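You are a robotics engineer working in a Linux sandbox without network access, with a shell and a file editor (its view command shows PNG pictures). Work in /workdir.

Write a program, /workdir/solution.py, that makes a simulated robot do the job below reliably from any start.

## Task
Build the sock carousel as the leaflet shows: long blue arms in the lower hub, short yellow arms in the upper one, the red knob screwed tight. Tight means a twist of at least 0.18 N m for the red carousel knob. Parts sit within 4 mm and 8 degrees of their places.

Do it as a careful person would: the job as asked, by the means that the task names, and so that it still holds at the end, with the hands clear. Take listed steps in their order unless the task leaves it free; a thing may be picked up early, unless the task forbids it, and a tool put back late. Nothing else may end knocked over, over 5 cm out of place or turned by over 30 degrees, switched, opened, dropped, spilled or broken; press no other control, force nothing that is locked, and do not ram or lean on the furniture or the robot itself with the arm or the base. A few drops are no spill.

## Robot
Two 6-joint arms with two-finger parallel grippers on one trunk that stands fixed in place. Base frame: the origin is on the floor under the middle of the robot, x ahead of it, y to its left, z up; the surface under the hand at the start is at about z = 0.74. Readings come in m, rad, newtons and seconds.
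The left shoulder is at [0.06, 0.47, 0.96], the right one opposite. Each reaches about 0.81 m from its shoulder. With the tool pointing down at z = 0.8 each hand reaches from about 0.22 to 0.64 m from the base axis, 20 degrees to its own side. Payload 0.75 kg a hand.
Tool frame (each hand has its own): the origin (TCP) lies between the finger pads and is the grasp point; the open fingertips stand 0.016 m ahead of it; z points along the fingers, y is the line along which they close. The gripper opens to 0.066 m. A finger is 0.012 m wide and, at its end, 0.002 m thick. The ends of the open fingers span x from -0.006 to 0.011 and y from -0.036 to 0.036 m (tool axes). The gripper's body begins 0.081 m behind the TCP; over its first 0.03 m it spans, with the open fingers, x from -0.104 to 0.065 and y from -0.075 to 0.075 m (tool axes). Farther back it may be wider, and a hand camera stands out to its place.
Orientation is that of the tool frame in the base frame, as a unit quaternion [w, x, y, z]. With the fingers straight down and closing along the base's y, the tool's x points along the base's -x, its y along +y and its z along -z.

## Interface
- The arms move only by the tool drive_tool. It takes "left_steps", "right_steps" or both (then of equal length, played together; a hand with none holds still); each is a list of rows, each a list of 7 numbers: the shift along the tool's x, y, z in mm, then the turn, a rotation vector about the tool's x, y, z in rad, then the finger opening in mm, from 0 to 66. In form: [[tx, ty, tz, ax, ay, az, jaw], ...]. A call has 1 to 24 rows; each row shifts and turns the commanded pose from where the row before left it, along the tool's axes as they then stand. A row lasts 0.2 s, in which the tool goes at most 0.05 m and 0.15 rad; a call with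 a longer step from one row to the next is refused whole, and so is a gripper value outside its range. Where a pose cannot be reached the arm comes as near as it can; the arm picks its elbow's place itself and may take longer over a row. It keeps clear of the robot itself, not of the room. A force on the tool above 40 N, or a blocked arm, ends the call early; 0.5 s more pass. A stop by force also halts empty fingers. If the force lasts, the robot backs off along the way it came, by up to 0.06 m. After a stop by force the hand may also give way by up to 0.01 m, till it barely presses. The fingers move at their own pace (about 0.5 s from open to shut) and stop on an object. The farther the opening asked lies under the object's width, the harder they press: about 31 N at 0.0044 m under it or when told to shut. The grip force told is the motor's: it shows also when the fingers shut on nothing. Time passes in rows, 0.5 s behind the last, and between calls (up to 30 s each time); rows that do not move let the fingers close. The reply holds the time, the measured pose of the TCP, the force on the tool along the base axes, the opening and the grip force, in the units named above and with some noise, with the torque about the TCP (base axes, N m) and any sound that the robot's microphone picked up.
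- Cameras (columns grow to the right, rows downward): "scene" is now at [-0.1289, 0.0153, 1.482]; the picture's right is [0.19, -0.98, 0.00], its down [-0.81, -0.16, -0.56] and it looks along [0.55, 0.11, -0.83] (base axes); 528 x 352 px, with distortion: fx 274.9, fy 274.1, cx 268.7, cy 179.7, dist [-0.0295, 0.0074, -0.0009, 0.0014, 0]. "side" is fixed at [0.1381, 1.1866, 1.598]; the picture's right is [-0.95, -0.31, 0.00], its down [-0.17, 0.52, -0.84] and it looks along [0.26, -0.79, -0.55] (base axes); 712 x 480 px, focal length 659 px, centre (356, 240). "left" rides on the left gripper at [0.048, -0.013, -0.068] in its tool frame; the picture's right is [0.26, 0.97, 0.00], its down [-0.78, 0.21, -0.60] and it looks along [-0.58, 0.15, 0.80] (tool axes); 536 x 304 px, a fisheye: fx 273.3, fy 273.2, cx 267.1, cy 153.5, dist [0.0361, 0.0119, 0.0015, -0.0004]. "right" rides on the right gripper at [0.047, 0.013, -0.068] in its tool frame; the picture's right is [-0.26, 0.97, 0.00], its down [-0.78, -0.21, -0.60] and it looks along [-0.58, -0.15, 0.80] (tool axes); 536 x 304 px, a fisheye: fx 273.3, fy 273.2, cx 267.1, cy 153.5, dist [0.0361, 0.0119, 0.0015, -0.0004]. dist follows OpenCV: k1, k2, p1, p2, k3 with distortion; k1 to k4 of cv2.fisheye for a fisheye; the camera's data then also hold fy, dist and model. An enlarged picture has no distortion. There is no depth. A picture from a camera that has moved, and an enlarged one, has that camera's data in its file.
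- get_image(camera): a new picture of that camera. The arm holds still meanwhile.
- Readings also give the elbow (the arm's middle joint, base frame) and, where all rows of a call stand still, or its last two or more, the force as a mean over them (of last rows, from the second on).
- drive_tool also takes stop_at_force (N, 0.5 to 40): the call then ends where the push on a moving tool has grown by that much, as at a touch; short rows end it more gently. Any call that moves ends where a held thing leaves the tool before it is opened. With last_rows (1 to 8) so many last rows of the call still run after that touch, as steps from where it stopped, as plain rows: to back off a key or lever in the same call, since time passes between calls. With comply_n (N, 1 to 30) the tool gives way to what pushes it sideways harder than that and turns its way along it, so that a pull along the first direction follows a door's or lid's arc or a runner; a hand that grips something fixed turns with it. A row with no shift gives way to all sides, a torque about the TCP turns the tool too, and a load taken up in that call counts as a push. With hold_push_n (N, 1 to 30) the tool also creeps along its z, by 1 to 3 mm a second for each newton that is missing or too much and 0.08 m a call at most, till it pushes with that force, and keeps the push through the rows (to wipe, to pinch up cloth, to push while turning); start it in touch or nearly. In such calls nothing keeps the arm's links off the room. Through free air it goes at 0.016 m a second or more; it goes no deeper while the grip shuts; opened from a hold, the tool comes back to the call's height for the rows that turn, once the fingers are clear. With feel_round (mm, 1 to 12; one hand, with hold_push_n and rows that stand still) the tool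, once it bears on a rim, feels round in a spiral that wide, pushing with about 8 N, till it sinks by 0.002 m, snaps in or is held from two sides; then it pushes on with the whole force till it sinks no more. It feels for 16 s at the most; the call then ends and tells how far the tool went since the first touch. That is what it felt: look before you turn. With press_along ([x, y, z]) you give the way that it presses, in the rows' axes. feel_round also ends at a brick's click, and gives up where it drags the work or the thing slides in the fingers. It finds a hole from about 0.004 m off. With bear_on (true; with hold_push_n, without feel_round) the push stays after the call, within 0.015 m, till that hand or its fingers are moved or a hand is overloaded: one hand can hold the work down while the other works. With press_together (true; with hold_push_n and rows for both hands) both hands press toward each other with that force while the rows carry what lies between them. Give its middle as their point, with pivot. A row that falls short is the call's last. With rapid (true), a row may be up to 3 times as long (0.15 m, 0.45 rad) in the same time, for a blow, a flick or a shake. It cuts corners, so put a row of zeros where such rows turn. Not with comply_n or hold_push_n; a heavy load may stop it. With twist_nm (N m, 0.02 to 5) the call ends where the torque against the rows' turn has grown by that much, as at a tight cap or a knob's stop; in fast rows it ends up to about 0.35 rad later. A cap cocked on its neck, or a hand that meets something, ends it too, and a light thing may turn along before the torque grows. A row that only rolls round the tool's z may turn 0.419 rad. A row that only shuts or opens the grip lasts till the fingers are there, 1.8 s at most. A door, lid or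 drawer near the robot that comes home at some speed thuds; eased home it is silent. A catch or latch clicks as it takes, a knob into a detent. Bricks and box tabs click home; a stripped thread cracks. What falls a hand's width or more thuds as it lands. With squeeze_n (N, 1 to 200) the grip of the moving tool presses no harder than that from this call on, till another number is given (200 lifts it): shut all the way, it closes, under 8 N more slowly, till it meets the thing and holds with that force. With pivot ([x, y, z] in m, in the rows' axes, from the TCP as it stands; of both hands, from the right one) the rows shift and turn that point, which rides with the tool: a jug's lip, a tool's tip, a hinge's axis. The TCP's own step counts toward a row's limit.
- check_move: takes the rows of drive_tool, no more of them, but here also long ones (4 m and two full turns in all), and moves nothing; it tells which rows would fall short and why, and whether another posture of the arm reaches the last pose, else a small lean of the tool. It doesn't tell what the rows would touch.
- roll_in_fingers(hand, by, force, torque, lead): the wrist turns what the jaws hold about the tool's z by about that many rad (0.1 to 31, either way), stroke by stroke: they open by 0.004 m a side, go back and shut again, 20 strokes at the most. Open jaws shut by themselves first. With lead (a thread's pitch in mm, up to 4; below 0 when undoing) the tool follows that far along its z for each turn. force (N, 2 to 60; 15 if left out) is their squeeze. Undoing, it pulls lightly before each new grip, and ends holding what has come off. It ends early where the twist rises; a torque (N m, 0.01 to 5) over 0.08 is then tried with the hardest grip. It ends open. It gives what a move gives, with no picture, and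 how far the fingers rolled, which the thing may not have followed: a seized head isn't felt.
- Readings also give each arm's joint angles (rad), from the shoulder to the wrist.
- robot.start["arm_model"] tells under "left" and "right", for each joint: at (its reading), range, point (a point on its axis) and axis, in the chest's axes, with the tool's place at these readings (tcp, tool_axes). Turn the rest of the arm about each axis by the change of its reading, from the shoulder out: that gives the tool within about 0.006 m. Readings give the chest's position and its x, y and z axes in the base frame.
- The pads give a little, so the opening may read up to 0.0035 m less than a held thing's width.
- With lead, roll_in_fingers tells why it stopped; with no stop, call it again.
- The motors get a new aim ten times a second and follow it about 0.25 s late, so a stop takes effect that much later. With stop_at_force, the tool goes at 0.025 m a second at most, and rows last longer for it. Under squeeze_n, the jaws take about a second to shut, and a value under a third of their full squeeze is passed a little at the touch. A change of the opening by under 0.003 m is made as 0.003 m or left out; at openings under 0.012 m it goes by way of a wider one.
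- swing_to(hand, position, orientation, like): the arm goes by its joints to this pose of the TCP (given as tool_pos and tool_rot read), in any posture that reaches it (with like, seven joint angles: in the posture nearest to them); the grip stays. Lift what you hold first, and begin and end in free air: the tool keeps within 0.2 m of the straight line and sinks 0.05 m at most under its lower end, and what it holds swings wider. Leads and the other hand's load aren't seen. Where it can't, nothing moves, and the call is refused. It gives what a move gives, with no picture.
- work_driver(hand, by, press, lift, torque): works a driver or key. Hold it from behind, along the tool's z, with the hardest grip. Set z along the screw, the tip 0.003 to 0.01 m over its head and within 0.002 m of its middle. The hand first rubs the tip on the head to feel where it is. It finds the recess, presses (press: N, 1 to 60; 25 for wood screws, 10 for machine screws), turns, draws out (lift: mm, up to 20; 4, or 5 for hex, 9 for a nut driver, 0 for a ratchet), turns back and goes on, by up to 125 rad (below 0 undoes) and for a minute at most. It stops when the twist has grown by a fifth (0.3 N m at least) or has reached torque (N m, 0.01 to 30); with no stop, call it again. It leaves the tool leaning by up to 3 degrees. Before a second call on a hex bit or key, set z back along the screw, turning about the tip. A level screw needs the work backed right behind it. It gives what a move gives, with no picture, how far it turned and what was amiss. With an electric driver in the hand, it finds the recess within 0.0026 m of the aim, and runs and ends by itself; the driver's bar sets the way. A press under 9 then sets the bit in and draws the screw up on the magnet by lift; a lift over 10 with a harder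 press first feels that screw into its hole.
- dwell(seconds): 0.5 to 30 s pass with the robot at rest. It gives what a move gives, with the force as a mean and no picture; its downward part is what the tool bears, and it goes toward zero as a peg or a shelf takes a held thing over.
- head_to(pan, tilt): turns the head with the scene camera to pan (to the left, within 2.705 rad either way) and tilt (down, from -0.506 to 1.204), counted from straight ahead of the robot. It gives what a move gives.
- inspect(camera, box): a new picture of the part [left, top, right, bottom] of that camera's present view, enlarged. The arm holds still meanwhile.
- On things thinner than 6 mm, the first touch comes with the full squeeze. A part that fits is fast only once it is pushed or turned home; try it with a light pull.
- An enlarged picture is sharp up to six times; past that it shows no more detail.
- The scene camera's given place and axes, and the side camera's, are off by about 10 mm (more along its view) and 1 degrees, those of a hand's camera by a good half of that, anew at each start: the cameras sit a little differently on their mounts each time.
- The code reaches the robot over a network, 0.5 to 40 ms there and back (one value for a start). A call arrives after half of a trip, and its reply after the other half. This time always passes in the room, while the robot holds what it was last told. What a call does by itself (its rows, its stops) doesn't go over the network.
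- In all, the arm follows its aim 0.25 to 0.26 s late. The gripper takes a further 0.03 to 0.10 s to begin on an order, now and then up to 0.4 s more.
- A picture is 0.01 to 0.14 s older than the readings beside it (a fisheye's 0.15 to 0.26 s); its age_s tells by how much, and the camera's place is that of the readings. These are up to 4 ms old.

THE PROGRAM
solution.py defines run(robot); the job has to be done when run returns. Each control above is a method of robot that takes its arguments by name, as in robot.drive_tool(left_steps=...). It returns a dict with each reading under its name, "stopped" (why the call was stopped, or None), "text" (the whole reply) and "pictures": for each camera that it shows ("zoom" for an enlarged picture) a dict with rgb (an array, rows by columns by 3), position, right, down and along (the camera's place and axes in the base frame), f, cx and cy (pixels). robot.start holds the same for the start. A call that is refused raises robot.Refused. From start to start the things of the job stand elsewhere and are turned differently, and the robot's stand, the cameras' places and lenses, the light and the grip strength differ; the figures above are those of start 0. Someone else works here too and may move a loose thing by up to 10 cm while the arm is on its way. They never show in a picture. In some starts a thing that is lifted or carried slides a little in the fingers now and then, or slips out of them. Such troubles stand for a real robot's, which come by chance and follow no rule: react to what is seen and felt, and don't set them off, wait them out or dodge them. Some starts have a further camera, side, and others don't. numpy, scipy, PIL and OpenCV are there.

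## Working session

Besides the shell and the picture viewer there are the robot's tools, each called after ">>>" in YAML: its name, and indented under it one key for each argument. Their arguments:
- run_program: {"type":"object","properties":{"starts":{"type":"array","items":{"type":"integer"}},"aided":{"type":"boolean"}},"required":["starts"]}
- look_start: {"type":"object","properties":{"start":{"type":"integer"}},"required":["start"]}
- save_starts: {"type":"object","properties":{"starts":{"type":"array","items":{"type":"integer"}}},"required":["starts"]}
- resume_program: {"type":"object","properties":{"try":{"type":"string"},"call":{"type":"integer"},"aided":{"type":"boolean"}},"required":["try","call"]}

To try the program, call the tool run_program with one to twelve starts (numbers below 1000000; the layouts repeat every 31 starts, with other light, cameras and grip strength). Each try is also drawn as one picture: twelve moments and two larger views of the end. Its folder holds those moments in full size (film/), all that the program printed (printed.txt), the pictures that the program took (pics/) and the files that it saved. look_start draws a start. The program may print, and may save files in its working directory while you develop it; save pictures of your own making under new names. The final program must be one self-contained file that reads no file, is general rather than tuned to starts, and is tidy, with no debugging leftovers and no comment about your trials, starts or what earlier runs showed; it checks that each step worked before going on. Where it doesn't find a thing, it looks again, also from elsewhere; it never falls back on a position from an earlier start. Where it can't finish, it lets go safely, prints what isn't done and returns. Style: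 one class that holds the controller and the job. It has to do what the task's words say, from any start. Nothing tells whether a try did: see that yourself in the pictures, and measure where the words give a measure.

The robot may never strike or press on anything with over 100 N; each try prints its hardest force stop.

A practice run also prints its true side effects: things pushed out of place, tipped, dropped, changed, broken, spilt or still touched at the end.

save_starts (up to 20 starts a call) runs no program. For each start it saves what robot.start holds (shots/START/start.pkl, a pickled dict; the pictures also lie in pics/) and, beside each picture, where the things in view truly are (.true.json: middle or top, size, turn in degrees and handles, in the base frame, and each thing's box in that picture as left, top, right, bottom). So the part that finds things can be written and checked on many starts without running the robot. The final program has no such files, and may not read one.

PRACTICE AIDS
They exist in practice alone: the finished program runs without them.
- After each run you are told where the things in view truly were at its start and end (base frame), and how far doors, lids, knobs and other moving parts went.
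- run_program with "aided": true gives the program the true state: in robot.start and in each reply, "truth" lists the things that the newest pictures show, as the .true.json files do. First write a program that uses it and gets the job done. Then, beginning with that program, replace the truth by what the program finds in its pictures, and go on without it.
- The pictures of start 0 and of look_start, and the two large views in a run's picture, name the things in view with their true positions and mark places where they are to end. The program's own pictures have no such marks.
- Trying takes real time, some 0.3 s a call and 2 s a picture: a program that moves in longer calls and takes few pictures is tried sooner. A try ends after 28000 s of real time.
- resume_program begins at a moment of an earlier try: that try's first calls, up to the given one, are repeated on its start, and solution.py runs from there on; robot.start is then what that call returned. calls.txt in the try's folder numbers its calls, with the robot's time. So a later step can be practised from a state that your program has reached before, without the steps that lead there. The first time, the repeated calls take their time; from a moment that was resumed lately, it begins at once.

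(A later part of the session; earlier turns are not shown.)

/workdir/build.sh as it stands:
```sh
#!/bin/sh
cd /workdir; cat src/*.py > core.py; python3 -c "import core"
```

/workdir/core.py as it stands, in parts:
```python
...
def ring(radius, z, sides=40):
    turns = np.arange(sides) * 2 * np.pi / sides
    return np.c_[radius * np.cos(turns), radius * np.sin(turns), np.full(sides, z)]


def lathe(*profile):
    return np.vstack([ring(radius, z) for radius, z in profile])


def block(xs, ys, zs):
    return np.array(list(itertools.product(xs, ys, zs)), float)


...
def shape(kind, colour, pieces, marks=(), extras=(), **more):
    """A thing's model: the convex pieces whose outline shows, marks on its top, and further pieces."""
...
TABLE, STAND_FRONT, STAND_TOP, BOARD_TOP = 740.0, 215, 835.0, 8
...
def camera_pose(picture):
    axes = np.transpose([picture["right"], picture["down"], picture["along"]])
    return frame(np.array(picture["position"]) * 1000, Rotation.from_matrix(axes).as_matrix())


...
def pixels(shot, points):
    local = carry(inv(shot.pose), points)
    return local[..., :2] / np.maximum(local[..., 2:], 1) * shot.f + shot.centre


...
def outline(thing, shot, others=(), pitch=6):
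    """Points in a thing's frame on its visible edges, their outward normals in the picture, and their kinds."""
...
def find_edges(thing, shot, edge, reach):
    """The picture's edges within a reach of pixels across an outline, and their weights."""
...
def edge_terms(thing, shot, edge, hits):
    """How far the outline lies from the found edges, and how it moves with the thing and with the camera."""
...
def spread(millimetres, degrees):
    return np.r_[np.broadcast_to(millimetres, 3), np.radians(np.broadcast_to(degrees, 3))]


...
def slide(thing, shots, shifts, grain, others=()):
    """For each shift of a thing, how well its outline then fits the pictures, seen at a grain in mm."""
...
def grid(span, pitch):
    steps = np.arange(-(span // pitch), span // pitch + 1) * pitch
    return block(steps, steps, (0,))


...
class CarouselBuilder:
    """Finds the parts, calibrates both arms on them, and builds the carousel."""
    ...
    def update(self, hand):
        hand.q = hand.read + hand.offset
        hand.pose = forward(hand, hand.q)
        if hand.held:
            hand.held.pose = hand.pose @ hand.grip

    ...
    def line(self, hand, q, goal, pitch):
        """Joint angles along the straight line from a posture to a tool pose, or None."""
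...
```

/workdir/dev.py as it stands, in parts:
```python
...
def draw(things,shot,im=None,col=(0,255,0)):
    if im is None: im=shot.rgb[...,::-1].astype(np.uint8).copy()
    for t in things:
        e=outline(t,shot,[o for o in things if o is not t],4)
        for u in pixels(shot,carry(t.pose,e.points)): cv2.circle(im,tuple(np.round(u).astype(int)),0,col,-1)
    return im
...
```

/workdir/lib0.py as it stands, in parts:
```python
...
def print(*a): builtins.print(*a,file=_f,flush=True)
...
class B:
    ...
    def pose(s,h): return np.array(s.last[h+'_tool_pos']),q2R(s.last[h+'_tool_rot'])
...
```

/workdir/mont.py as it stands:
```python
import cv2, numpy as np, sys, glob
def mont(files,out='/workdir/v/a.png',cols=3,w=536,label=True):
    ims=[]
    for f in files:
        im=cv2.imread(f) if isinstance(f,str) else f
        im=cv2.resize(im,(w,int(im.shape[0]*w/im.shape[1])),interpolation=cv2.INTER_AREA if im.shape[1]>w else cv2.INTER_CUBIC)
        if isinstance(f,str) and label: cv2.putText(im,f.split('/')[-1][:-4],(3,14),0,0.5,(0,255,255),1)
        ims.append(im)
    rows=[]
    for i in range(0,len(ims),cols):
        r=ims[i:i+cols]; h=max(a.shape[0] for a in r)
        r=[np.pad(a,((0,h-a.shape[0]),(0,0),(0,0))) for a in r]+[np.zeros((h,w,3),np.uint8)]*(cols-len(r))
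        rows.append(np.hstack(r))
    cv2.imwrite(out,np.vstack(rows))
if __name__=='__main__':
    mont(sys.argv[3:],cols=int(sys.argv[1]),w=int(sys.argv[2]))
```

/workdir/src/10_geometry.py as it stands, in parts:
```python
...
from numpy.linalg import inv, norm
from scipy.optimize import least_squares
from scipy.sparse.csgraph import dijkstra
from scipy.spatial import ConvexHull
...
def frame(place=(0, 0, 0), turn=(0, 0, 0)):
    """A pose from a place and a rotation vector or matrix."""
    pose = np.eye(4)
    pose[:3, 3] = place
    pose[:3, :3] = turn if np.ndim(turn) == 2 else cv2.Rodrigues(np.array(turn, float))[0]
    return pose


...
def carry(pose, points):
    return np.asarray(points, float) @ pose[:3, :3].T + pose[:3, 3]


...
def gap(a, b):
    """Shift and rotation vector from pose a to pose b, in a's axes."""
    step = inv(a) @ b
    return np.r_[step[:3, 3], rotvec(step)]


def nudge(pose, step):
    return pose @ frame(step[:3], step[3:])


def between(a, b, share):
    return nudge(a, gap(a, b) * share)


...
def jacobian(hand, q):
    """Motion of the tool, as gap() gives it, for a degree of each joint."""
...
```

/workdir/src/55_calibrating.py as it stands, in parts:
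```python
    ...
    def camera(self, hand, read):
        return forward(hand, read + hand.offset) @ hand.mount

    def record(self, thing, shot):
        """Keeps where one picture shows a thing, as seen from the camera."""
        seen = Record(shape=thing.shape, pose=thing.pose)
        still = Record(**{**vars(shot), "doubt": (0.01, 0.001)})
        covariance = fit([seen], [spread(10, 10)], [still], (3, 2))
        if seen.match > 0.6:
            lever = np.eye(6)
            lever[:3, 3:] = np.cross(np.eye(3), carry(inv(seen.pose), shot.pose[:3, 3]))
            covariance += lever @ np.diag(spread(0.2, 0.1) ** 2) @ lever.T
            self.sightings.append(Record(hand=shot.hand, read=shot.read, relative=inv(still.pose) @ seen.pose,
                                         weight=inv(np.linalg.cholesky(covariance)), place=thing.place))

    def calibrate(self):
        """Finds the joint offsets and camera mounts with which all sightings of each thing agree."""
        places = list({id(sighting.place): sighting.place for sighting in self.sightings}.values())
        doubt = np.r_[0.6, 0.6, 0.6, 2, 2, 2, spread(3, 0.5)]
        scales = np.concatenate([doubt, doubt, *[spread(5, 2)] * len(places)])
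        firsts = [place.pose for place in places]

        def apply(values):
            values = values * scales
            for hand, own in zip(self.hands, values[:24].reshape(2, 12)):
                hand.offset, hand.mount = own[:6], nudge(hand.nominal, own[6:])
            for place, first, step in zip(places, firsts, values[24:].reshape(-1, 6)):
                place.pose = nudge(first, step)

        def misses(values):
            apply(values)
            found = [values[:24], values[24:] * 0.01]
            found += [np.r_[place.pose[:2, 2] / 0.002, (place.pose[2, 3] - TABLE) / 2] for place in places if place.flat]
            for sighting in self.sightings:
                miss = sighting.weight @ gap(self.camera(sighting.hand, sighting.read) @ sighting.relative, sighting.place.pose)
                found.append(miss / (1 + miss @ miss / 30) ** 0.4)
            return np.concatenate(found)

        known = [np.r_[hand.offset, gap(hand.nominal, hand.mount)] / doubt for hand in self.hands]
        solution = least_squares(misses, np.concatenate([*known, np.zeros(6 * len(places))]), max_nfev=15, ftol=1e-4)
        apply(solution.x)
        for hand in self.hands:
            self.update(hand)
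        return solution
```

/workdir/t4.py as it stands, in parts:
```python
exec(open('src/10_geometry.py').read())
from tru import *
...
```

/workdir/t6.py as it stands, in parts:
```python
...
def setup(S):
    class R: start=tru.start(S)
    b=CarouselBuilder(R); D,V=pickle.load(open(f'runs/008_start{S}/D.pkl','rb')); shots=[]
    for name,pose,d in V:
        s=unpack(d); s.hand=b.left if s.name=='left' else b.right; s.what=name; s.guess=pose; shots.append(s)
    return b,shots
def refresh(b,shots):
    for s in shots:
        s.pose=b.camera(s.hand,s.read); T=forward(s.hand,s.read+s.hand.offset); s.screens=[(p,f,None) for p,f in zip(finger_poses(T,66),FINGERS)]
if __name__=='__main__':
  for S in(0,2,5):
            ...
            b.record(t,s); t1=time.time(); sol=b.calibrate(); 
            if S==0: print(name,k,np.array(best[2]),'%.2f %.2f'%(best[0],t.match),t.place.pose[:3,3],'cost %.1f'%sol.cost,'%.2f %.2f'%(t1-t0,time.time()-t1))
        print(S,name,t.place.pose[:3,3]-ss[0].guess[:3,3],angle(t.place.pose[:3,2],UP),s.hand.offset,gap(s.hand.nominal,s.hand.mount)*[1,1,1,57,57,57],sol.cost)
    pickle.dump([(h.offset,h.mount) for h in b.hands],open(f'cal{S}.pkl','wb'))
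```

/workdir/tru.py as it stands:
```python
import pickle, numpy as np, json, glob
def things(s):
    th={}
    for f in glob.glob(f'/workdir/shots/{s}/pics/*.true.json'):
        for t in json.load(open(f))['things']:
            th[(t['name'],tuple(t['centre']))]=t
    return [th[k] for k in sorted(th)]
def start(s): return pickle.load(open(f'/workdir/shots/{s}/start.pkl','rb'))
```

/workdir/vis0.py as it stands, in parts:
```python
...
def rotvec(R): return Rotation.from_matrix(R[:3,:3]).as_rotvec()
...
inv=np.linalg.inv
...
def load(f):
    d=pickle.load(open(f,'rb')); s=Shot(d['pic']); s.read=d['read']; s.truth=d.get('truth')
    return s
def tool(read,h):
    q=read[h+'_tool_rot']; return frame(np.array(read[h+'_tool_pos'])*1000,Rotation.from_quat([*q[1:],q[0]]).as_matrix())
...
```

```bash
cd /workdir; python3 - <<'E'
p='src/55_calibrating.py'; s=open(p).read()
i=s.index('    def calibrate')
s=s[:i]+'''    def calibrate(self):
        """Finds the joint offsets and camera mounts with which all sightings of each thing agree."""
        places = list({id(sighting.place): sighting.place for sighting in self.sightings}.values())
        first = {id(body): 12 * k for k, body in enumerate(self.hands)}
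        first.update({id(place): 24 + 6 * k for k, place in enumerate(places)})
        stiffness = np.concatenate([[0.6, 0.6, 0.6, 2, 2, 2], spread(3, 0.5)] * 2 + [spread(100, 30)] * len(places)) ** -2.0
        for tolerance in 1e5, 1e3, 100, 30, 30:
            normal, pull = np.diag(stiffness), np.zeros(len(stiffness))
            pull[:24] = stiffness[:24] * np.concatenate([np.r_[-hand.offset, gap(hand.mount, hand.nominal)]
                                                         for hand in self.hands])
            for place in places:
                if place.flat:
                    index = first[id(place)] + np.array([2, 3, 4])
                    weights = np.array([2, 0.002, 0.002]) ** -2.0
                    normal[index, index] += weights
                    pull[index] += weights * (TABLE - place.pose[2, 3], -place.pose[2, 1], place.pose[2, 0])
            for sighting in self.sightings:
                hand, relative = sighting.hand, sighting.relative
                miss = sighting.weight @ gap(self.camera(hand, sighting.read) @ relative, sighting.place.pose)
                slopes = sighting.weight @ np.c_[adjoint(hand.mount @ relative) @ jacobian(hand, sighting.read + hand.offset),
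                                                 adjoint(relative), -np.eye(6)]
                index = np.r_[first[id(hand)] + np.arange(12), first[id(sighting.place)] + np.arange(6)]
                sighting.miss, trust = norm(miss), 1 / (1 + miss @ miss / tolerance)
                normal[np.ix_(index, index)] += trust * slopes.T @ slopes
                pull[index] += trust * slopes.T @ miss
            steps = np.linalg.solve(normal, pull).reshape(-1, 6)
            for hand, offset, mount in zip(self.hands, steps[0:4:2], steps[1:4:2]):
                hand.offset, hand.mount = hand.offset + offset, nudge(hand.mount, mount)
                self.update(hand)
            for place, step in zip(places, steps[4:]):
                place.pose = nudge(place.pose, step)
'''
s=s.replace('''            lever = np.eye(6)
            lever[:3, 3:] = np.cross(np.eye(3), carry(inv(seen.pose), shot.pose[:3, 3]))
''','''            lever = adjoint(inv(shot.pose) @ seen.pose)
''')
open(p,'w').write(s)
p='src/10_geometry.py'; s=open(p).read()
s=s.replace('''def between(''','''def adjoint(relative):
    """Turns a small step of one frame into that of a frame which is fixed to it."""
    back = relative[:3, :3].T
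    return np.block([[back, back @ np.cross(relative[:3, 3], np.eye(3))], [np.zeros((3, 3)), back]])


def between(''').replace('from scipy.optimize import least_squares\n','')
open(p,'w').write(s)
p='t6.py'; s=open(p).read()
s=s.replace("'cost %.1f'%sol.cost,","").replace(",sol.cost)",",np.array([x.miss for x in b.sightings[-8:]]))")
open(p,'w').write(s)
E
./build.sh; python3 -c "
from dev import *
A=frame([10,20,30],[.3,.2,.1]); R=frame([50,-20,130],[1,.2,-.5]); d=np.array([1,2,3,.01,.02,-.01])*.01; print(gap(A@R,nudge(A,d)@R)*100,adjoint(R)@d*100)"; python3 t6.py
```

```text
[ 2.2   3.11  0.57  0.01  0.01 -0.02] [ 2.2   3.11  0.57  0.01  0.01 -0.02]
blue hub 0 [ 8. 14.  0.] 0.86 0.93 [404.09 456.1  750.74] 0.11 0.00
blue hub 1 [ -8. -22.   0.] 0.83 1.00 [407.43 444.76 749.41] 0.05 0.00
blue hub 2 [0. 0. 0.] 0.85 0.97 [406.37 445.9  749.05] 0.05 0.01
blue hub 3 [0. 0. 0.] 0.87 0.92 [406.18 446.06 749.32] 0.05 0.01
blue hub 4 [-2.  0.  0.] 0.84 0.91 [404.71 446.37 747.57] 0.05 0.01
blue hub 5 [0. 0. 0.] 0.90 1.00 [404.68 446.15 747.56] 0.05 0.01
blue hub 6 [0. 0. 0.] 0.84 0.96 [404.54 446.24 747.29] 0.05 0.01
blue hub 7 [2. 0. 0.] 0.89 0.90 [404.34 446.26 747.51] 0.05 0.01
0 blue hub [ 5.34  3.26 -0.49] 0.130070115437069 [-0.02  0.19 -0.02  1.34 -1.69  2.27] [-3.95 -0.2  -1.01 -0.21 -0.3   0.07] [0.47 1.29 0.93 1.03 0.59 1.7  1.12 1.14]
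yellow hub 0 [-2.  4.  0.] 0.78 0.96 [ 410.2  -227.93  749.52] 0.13 0.01
yellow hub 1 [2. 0. 0.] 0.89 1.00 [ 406.93 -229.68  750.19] 0.06 0.01
yellow hub 2 [2. 0. 0.] 0.77 0.97 [ 406.85 -230.92  750.26] 0.06 0.02
yellow hub 3 [2. 0. 0.] 0.91 1.00 [ 409.07 -229.75  749.98] 0.06 0.02
yellow hub 4 [0. 0. 0.] 0.93 1.00 [ 409.07 -229.47  751.  ] 0.05 0.02
yellow hub 5 [0. 0. 0.] 0.89 1.00 [ 408.77 -229.61  751.41] 0.06 0.02
yellow hub 6 [0. 0. 0.] 0.77 0.99 [ 408.43 -229.81  751.18] 0.06 0.02
yellow hub 7 [0. 0. 0.] 0.90 0.96 [ 408.57 -229.98  750.98] 0.05 0.02
0 yellow hub [-4.43  1.02  2.98] 0.5416063197243112 [-0.03 -0.54  0.13  0.52  1.43 -2.95] [-4.66  1.55  2.74 -0.26  0.25  0.1 ] [1.02 2.03 1.29 1.28 0.85 2.98 1.26 1.27]
2 blue hub [ 0.62 -1.64 -0.06] 9.73574568079164 [-0.02  0.13  0.07 -0.65  0.2  -0.64] [ 0.61  3.78 10.24 -0.74  0.05 -0.02] [2.27 1.84 1.27 2.86 1.2  2.39 2.77 1.66]
2 yellow hub [3.41 0.37 0.34] 0.2989962838962593 [ 0.21 -0.21  0.25 -0.22 -1.42 -1.51] [ -1.28  -1.38 -14.46  -0.42  -0.02  -0.1 ] [1.31 2.69 1.44 2.01 1.43 3.23 1.47 0.93]
5 blue hub [-2.36 -2.33 -1.19] 11.078240817355622 [ 0.02  0.34 -0.15 -1.09  1.    1.79] [ -5.02   6.42 -15.98   0.3   -0.33   0.05] [2.02 1.71 1.9  2.38 1.49 1.65 0.9  2.14]
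5 yellow hub [ 3.86 10.06  5.19] 0.72445673057239 [-0.05 -0.44 -0.46  3.41 -1.09 -1.61] [-9.78  3.06 -1.23  0.03  0.22  0.33] [1.92 2.76 1.82 1.36 2.1  2.82 1.2  0.69]
```

```bash
cd /workdir; python3 - <<'E'
from dev import *
import tru
for S in(0,1,2,3,4,5,6,7,13):
    class R: start=tru.start(S)
    b=CarouselBuilder(R); print(S,[(h.nominal[:3,3].round(1),np.degrees(rotvec(h.nominal)).round(1)) for h in b.hands], R.start['pictures']['left']['f'],R.start['chest position'])
import vis0
for S in(0,1,13):
  for n in('left','right'):
    d=pickle.load(open(f'runs/006_start{S}/{n}_03.pkl','rb')); M=inv(vis0.tool(d['read'],n))@camera_pose(d['pic']); print(S,n,M[:3,3])
E
```

```text
0 [(array([ 47.4, -14. , -68.1]), array([-31.3, -23.9,  72.4])), (array([ 47.6,  12.3, -68. ]), array([-25.6, -33.3, 100.9]))] 273.3 [0.0001, 0.0001, 0.9599]
1 [(array([ 47.7, -13.5, -67.7]), array([-31. , -24. ,  72.4])), (array([ 47.7,  12.3, -67.8]), array([-25.5, -33.4, 100.8]))] 273.3 [0.0001, -0.0002, 0.9599]
2 [(array([ 47.5, -13.7, -67.9]), array([-31.2, -23.9,  72.5])), (array([ 47.2,  12.4, -67.5]), array([-25.7, -33.3, 100.8]))] 273.3 [0.0001, 0.0001, 0.9599]
3 [(array([ 47.6, -14. , -67.6]), array([-31.3, -23.9,  72.5])), (array([ 47.9,  12.5, -67.7]), array([-25.8, -33.3, 100.9]))] 273.3 [0.0001, -0.0001, 0.9599]
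4 [(array([ 46.4, -12.7, -67.8]), array([-31.1, -24. ,  72.5])), (array([ 47.3,  12.6, -68. ]), array([-25.5, -33.4, 100.9]))] 273.3 [-0.0, 0.0, 0.9602]
5 [(array([ 47.5, -11.1, -66.5]), array([-31.2, -24. ,  72.5])), (array([ 47.1,  13.1, -67.7]), array([-25.7, -33.5, 100.7]))] 273.3 [-0.0, -0.0, 0.9602]
6 [(array([ 47.2, -11.5, -67.8]), array([-31.1, -23.9,  72.5])), (array([ 47.3,  12.9, -68. ]), array([-25.7, -33.4, 100.8]))] 273.3 [-0.0, 0.0001, 0.9602]
7 [(array([ 47.5, -13.5, -67.2]), array([-31.2, -23.9,  72.5])), (array([ 47.5,  12.4, -67.8]), array([-25.7, -33.5, 100.8]))] 273.3 [0.0, 0.0, 0.9601]
13 [(array([ 49.1, -11.6, -67.6]), array([-31. , -24. ,  72.4])), (array([ 47.7,  13.3, -67.8]), array([-25.5, -33.5, 100.7]))] 273.3 [-0.0001, -0.0, 0.96]
0 left [ 47.57 -13.74 -67.31]
0 right [ 47.7   12.65 -68.35]
1 left [ 47.62 -13.84 -67.74]
1 right [ 47.95  12.4  -68.29]
13 left [ 48.55 -11.86 -68.64]
13 right [ 47.55  13.   -67.72]
```

```bash
cd /workdir; sed -i 's/spread(3, 0.5)\] \* 2/spread(7, 0.6)] * 2/' src/55_calibrating.py; ./build.sh; python3 t6.py | grep -v "^blue\|^yellow"; python3 - <<'E'
from t6 import *
from mont import mont
ims=[]
for S in(0,2,5):
    b,shots=setup(S)
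    for h,(o,m) in zip(b.hands,pickle.load(open(f'cal{S}.pkl','rb'))): h.offset,h.mount=o,m
    refresh(b,shots)
    for h in b.hands:
        s=[s for s in shots if s.what=='board' and s.hand is h][0]; im=s.rgb[...,::-1].astype(np.float32); im=(255*(im/255)**.6).astype(np.uint8).copy()
        for p,f,_ in s.screens:
            u=pixels(s,carry(p,f.corners[f.corners[:,2]>0])); v=pixels(s,carry(p,f.corners[f.corners[:,2]>0]*.5+.5*f.corners[f.corners[:,2]==-60]))
            for a,c in zip(u,v): cv2.line(im,tuple(a.astype(int)),tuple(c.astype(int)),(0,255,0),1)
        ims.append(im)
mont(ims,cols=3)
E
```

```text
0 blue hub [ 5.32  3.26 -0.49] 0.13222957399597357 [-0.02  0.19 -0.02  1.34 -1.69  2.28] [-3.97 -0.2  -1.03 -0.21 -0.29  0.07] [0.47 1.28 0.93 1.05 0.58 1.71 1.12 1.13]
0 yellow hub [-4.41  1.04  2.98] 0.5409085553141572 [-0.03 -0.54  0.13  0.52  1.43 -2.79] [-4.79  1.56  2.77 -0.26  0.35 -0.02] [1.03 2.04 1.3  1.27 0.83 2.98 1.26 1.26]
2 blue hub [ 0.8  -1.69 -0.15] 9.747258480456823 [-0.02  0.13  0.06 -0.66  0.2  -0.63] [ 0.61  3.72 10.4  -0.74  0.06 -0.03] [2.25 1.86 1.31 2.7  1.28 2.41 2.76 1.77]
2 yellow hub [3.16 0.16 0.14] 0.24988094067675493 [ 0.2  -0.15  0.25 -0.22 -1.42 -1.45] [ -1.37  -1.34 -14.72  -0.44   0.02  -0.14] [1.23 2.77 1.33 2.02 1.31 3.23 1.34 1.09]
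5 blue hub [-2.97 -2.18 -1.13] 11.024306288754604 [ 0.02  0.35 -0.1  -1.11  0.99  1.82] [ -5.05   6.59 -16.34   0.3   -0.31   0.01] [2.22 1.65 1.98 2.31 1.26 1.68 0.89 1.88]
5 yellow hub [ 3.78 10.12  5.13] 0.706357890491898 [-0.04 -0.43 -0.47  3.41 -1.09 -1.4 ] [-10.     3.1   -1.24   0.03   0.35   0.19] [1.89 2.75 1.81 1.36 2.13 2.79 1.17 0.74]
```

View /workdir/v/a.png

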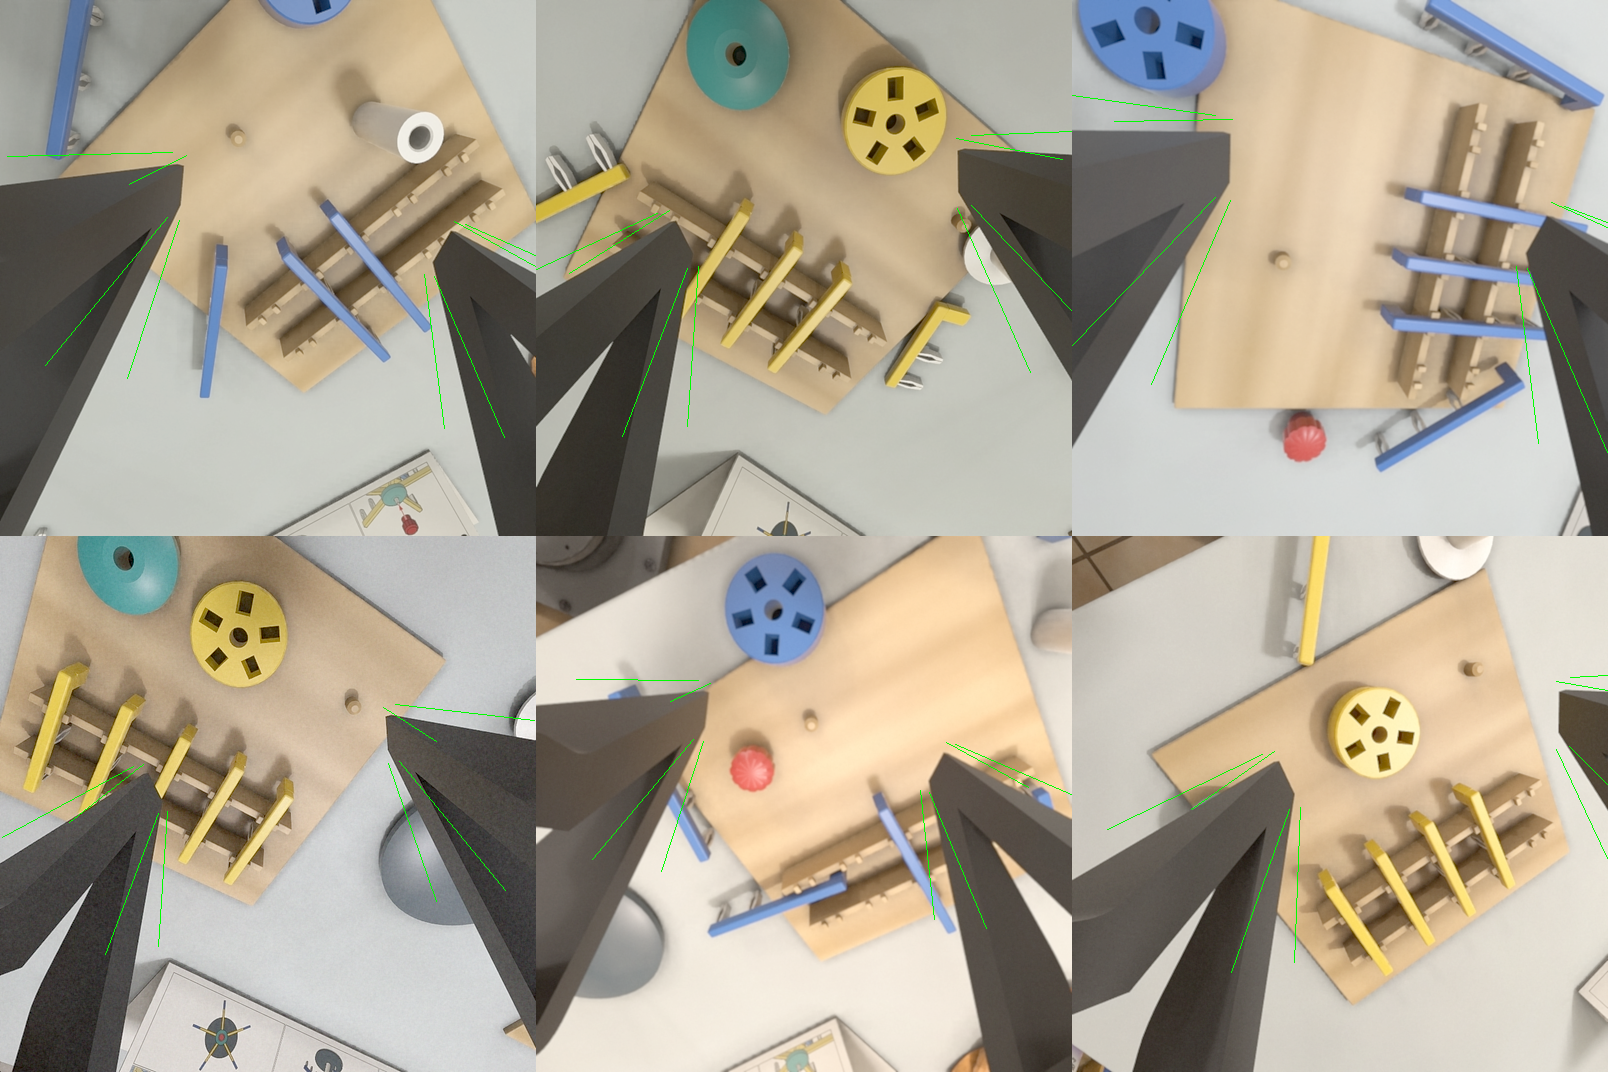

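```bash
cd /workdir/runs/008_start0; ls v*cover* v*spool* v*yellowarm* v*tip* | tr '\n' ' '; python3 ../../mont.py 4 450 v010_foot.png v011_tip.png v033_knob.png v032_knob.png $(ls v*cover*|tail -2) $(ls v*spool*|tail -1) $(ls v*yellowarm*|head -1)
```

```text
v011_tip.png v012_tip.png v047_tip.png v048_tip.png v049_yellowarm.png v050_yellowarm.png v051_yellowarm.png v052_yellowarm.png v053_yellowarm.png v054_yellowarm.png v055_yellowarm.png v056_yellowarm.png v057_yellowarm.png v058_yellowarm.png v059_yellowarm.png v060_yellowarm.png v061_yellowarm.png v062_yellowarm.png v063_yellowarm.png v064_cover.png v065_cover.png v066_cover.png v067_spool.png v068_spool.png v069_spool.png 
```

View /workdir/v/a.png

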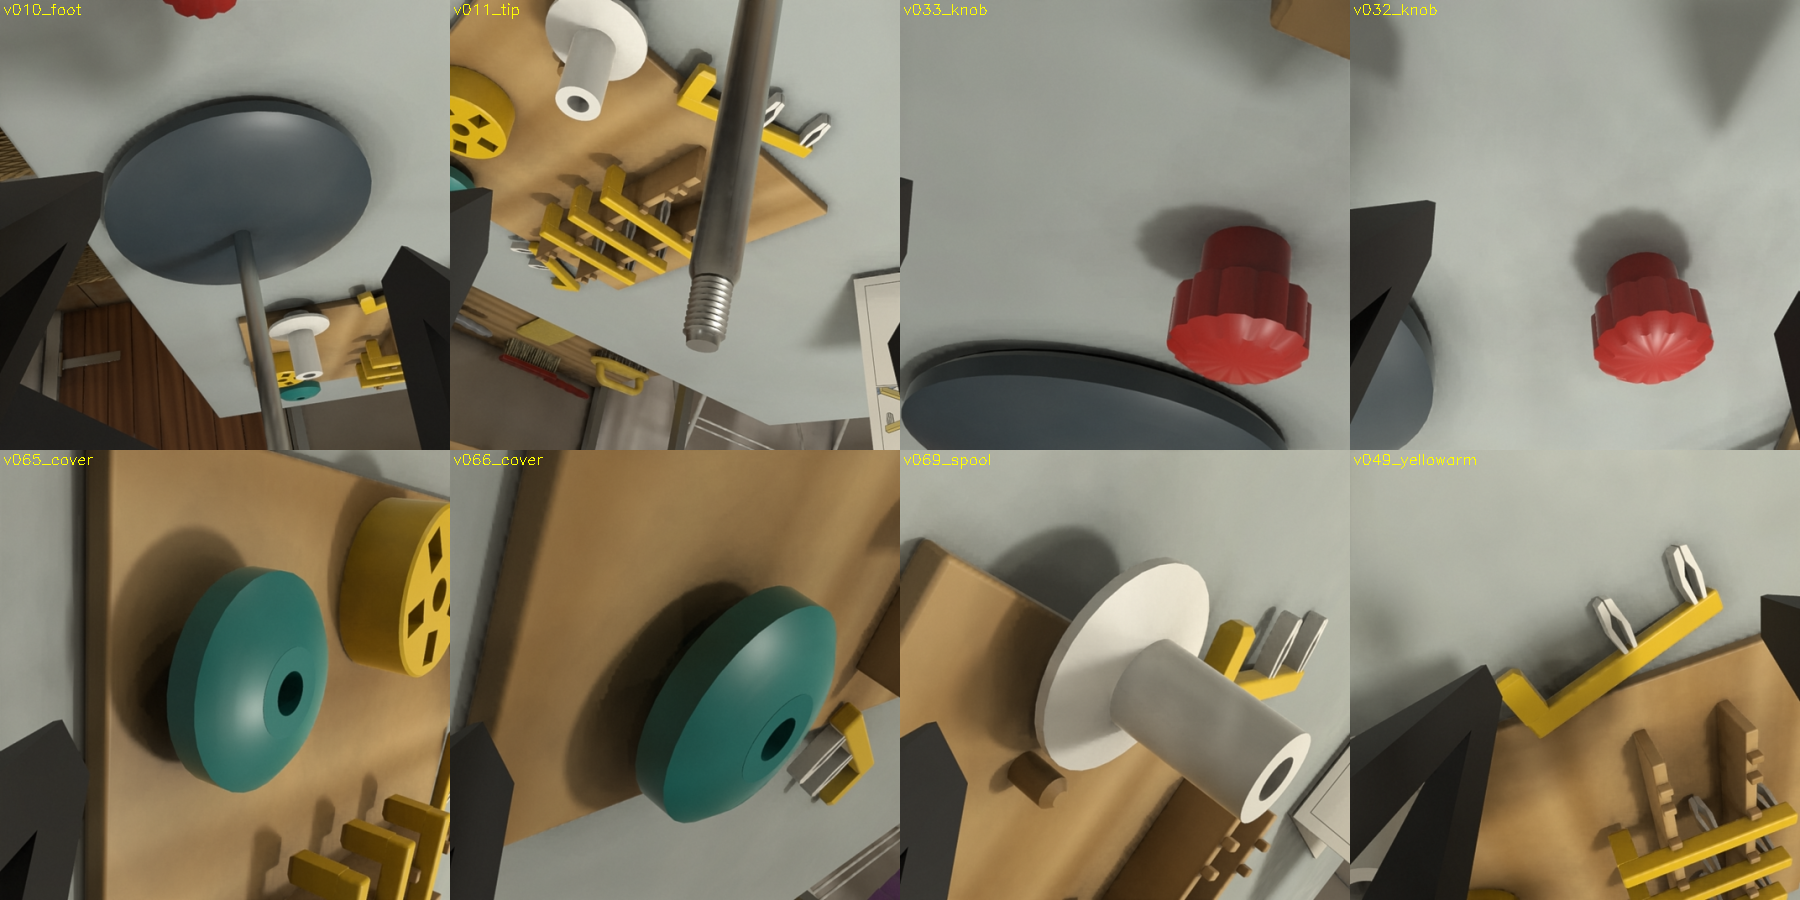

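```bash
cd /workdir; cat > t7.py <<'E'
from t6 import *
from scipy.spatial import cKDTree
from mont import mont
core.skin=lambda s,p=4: np.zeros((1,3))
def locate(t,ss,span=16,yaws=(0,)):
    best=(-9,); P=t.pose
    for yaw in yaws:
        c=Record(shape=t.shape,pose=P@rz(yaw)); G=np.vstack([grid(span,2)+(0,0,z) for z in(-4,0,4)]); sc=slide(c,ss,G,2); best=max(best,(sc.max(),yaw,tuple(G[sc.argmax()])))
    t.pose=at(*best[2])@P@rz(best[1]); return best[0]
def calibrated(S):
    b,shots=setup(S)
    for h,(o,m) in zip(b.hands,pickle.load(open(f'cal{S}.pkl','rb'))): h.offset,h.mount=o,m
    refresh(b,shots); return b,shots
def shape_fit(make,par,free,groups,rounds=(8,6,4,3,2,2),doubt=(20,10)):
    par=dict(par)
    for reach in rounds:
        m=make(**par); ms=[make(**{**par,f:par[f]+.2}) for f in free]; H=np.eye(len(free))*0.05; g=np.zeros(len(free))
        for t,ss,dt in groups:
            t.shape=m; base=[s.pose for s in ss]; fit([t],[dt],ss,(reach,reach)); n=len(ss)
            N=np.diag(np.concatenate([np.zeros(len(free)),dt**-2.0]+[spread(*s.doubt)**-2.0 for s in ss])); G=np.zeros(len(N)); nf=len(free)
            for k,s in enumerate(ss):
                G[nf+6+6*k:nf+12+6*k]+=spread(*s.doubt)**-2.0*gap(s.pose,base[k])
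                e=outline(t,s,(),3)
                if not len(e.points): continue
                hits,w=find_edges(t,s,e,reach); miss,J,C=edge_terms(t,s,e,hits); u=pixels(s,carry(t.pose,e.points)); K=[]
                for m2 in ms:
                    e2=outline(Record(shape=m2,pose=t.pose),s,(),0.7); u2=pixels(s,carry(t.pose,e2.points)); d,i=cKDTree(np.c_[u2,e2.normals*8,e2.line*50]).query(np.c_[u,e.normals*8,e.line*50]); K.append(((u2[i]-u)*e.normals).sum(1)/.2*(d<4))
                w=w/(1+(miss/reach*2.5)**2)**2/(reach*.7)**2; A=np.c_[np.array(K).T,J,C]; ix=np.r_[:nf+6,nf+6+6*k:nf+12+6*k]
                N[np.ix_(ix,ix)]+=A.T@(A*w[:,None]); G[ix]+=A.T@(w*miss)
            X=np.linalg.solve(N[nf:,nf:],np.c_[N[nf:,:nf],G[nf:]]); H+=N[:nf,:nf]-N[:nf,nf:]@X[:,:-1]; g+=G[:nf]-N[:nf,nf:]@X[:,-1]
            for s,p in zip(ss,base): s.fitted,s.pose=s.pose,p
        x=np.linalg.solve(H,g)
        for f,d in zip(free,x): par[f]+=np.clip(d,-1.5,1.5)
    print({f:round(float(par[f]),2) for f in free},'sd',np.sqrt(np.diag(inv(H))),[round(t.match,2) for t,_,_ in groups])
    ims=[]
    for t,ss,_ in groups:
        for s in ss: p=s.pose; s.pose=s.fitted; ims.append(draw([t],s)); s.pose=p
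    return par,ims
def foot(R=75,h=8,H=14,r=5,top=224,rt=4,rp=3.2,zp=235): return shape('foot',None,[lathe((R,0),(R,h),(14,H)),lathe((r,H),(r,top)),lathe((rt,top),(rt,zp)),lathe((rp,zp),(rp,238))])
def post(R=12,H=75,b=5.6,c=7,d=1.5): return shape('post',None,[lathe((R,0),(R,H))],[(ring(R,H),'edge'),(ring(c,H),'dark')])
def spool(R=27,z0=10,z1=13,r=12,H=56,b=5.6): return shape('spool',None,[lathe((R,z0),(R,z1)),lathe((r,z1),(r,H))],[(ring(r,H),'edge'),(ring(b,H),'dark')])
def cover(R=28,z0=10,z1=16,r=11,rm=21,zm=22.5,b=5): return shape('cover','teal',[lathe((R,z0),(R,z1),(rm,zm),(r,26))],[(ring(b,26),'dark')])
def knob(r=10,R=15,z0=12,z1=23,rm=10,H=26): return shape('knob','red',[lathe((r,0),(r,z0)),lathe((R,z0),(R,z1),(rm,H))])
if __name__=='__main__':
    data={S:calibrated(S) for S in(0,2,5)}; out=[]
    for name,make,free in(('foot',foot,'R h r top rt rp zp'),('post',post,'R H c'),('spool',spool,'R z0 z1 r b'),('cover',cover,'R z0 z1 r rm zm b'),('knob',knob,'r R z0 z1 rm H')):
        if len(sys.argv)>1 and name not in sys.argv: continue
        import inspect; par={k:v.default for k,v in inspect.signature(make).parameters.items()}; groups=[]
        for S,(b,shots) in data.items():
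            for h in b.hands:
                ss=[s for s in shots if s.hand is h and (s.what==name or name=='foot' and s.what=='tip')]
                if not ss or (S,name)==(2,'spool'): continue
                t=Record(shape=make(),pose=ss[0].guess); sc=locate(t,ss,30 if name=='knob' else 16); groups.append((t,ss,spread(10,2)))
        par,ims=shape_fit(make,par,free.split(),groups); out+=ims[:4]
        print([ (t.pose[:3,3]-ss[0].guess[:3,3]).round(1) for t,ss,_ in groups])
    mont(out,cols=5,w=380)
E
time python3 t7.py
```

```text
{'R': 74.83, 'h': 11.3, 'r': 4.93, 'top': 224.39, 'rt': 3.9, 'rp': 3.07, 'zp': 235.59} sd [0.12 0.19 0.01 0.08 0.02 0.04 0.06] [np.float64(0.85), np.float64(0.87), np.float64(0.85), np.float64(0.84), np.float64(0.81), np.float64(0.84)]
[array([8. , 3.9, 0.8]), array([-5.5,  0.7,  3.9]), array([-3.6, -0.5, -1.2]), array([3.2, 0.5, 2.2]), array([-7.2, -2.6, -0.9]), array([-1.7, 12.3,  6.9])]
{'R': 11.99, 'H': 76.24, 'c': 6.58} sd [0.03 0.2  0.03] [np.float64(0.78), np.float64(0.85), np.float64(0.89)]
[array([ 5.7,  5.2, -1.3]), array([-1.8, -1.8, -1. ]), array([-3.7, -3.1, -2.4])]
{'R': 26.98, 'z0': 10.78, 'z1': 13.51, 'r': 11.51, 'b': 5.6} sd [0.08 0.13 0.14 0.03 0.03] [np.float64(0.85), np.float64(0.51)]
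[array([-4.4,  0.9,  3.1]), array([ 0.8, 10.7,  2.8])]
{'R': 27.94, 'z0': 10.68, 'z1': 18.78, 'r': 10.86, 'rm': 22.34, 'zm': 23.07, 'b': 5.62} sd [0.07 0.05 0.06 4.47 0.2  0.12 0.02] [np.float64(0.76), np.float64(0.77), np.float64(0.8)]
[array([-3.5,  0.9,  2.5]), array([ 3.4, -0.3, -0.3]), array([ 6.2, 10.2,  5.2])]
{'r': 9.38, 'R': 14.4, 'z0': 13.88, 'z1': 25.78, 'rm': 9.75, 'H': 28.38} sd [0.2  0.1  0.26 0.26 1.99 1.08] [np.float64(0.44)]
[array([28.7,  5. , -1.2])]
real	0m11.029s
user	0m13.034s
sys	0m1.345s
```

View /workdir/v/a.png

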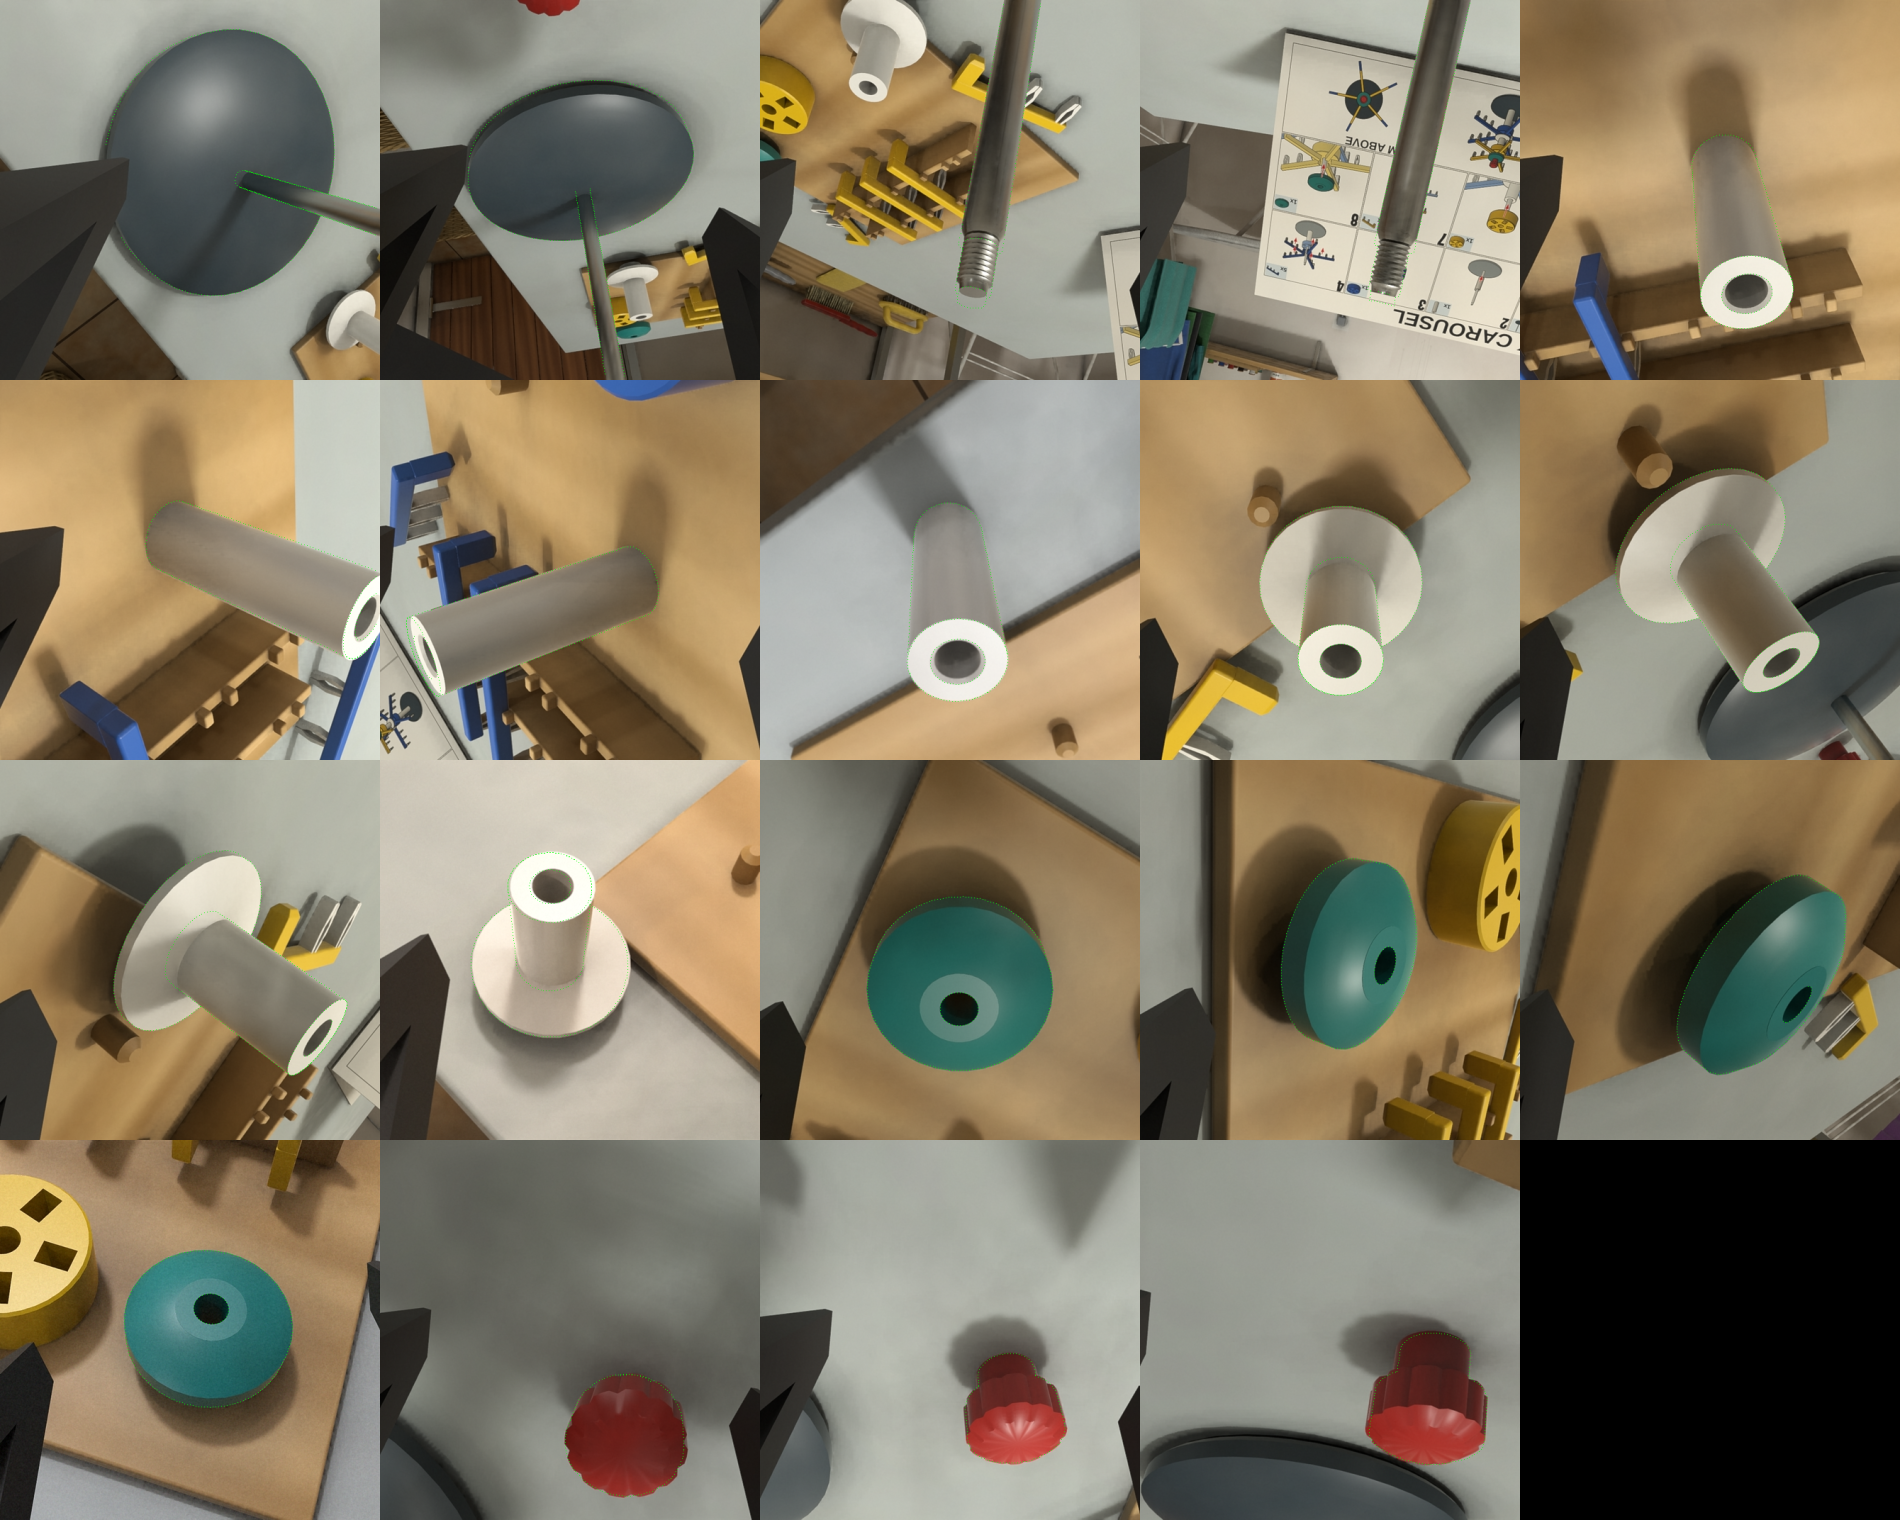

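```bash
cd /workdir; python3 - <<'E'
import cv2,numpy as np
from mont import mont
a=cv2.imread('runs/007_start0/ylie_1.png')[90:400,70:380]; b=cv2.imread('runs/008_start0/v017_bluearm.png')[20:220,350:536]; c=cv2.imread('runs/007_start0/spool_0.png')[360:536,140:316]
d=cv2.imread('runs/008_start0/v049_yellowarm.png')[90:380,160:470]
mont([cv2.convertScaleAbs(x,alpha=1.25) for x in(a,b,c,d)],cols=4,w=480)
E
```

```text
(no output)
```

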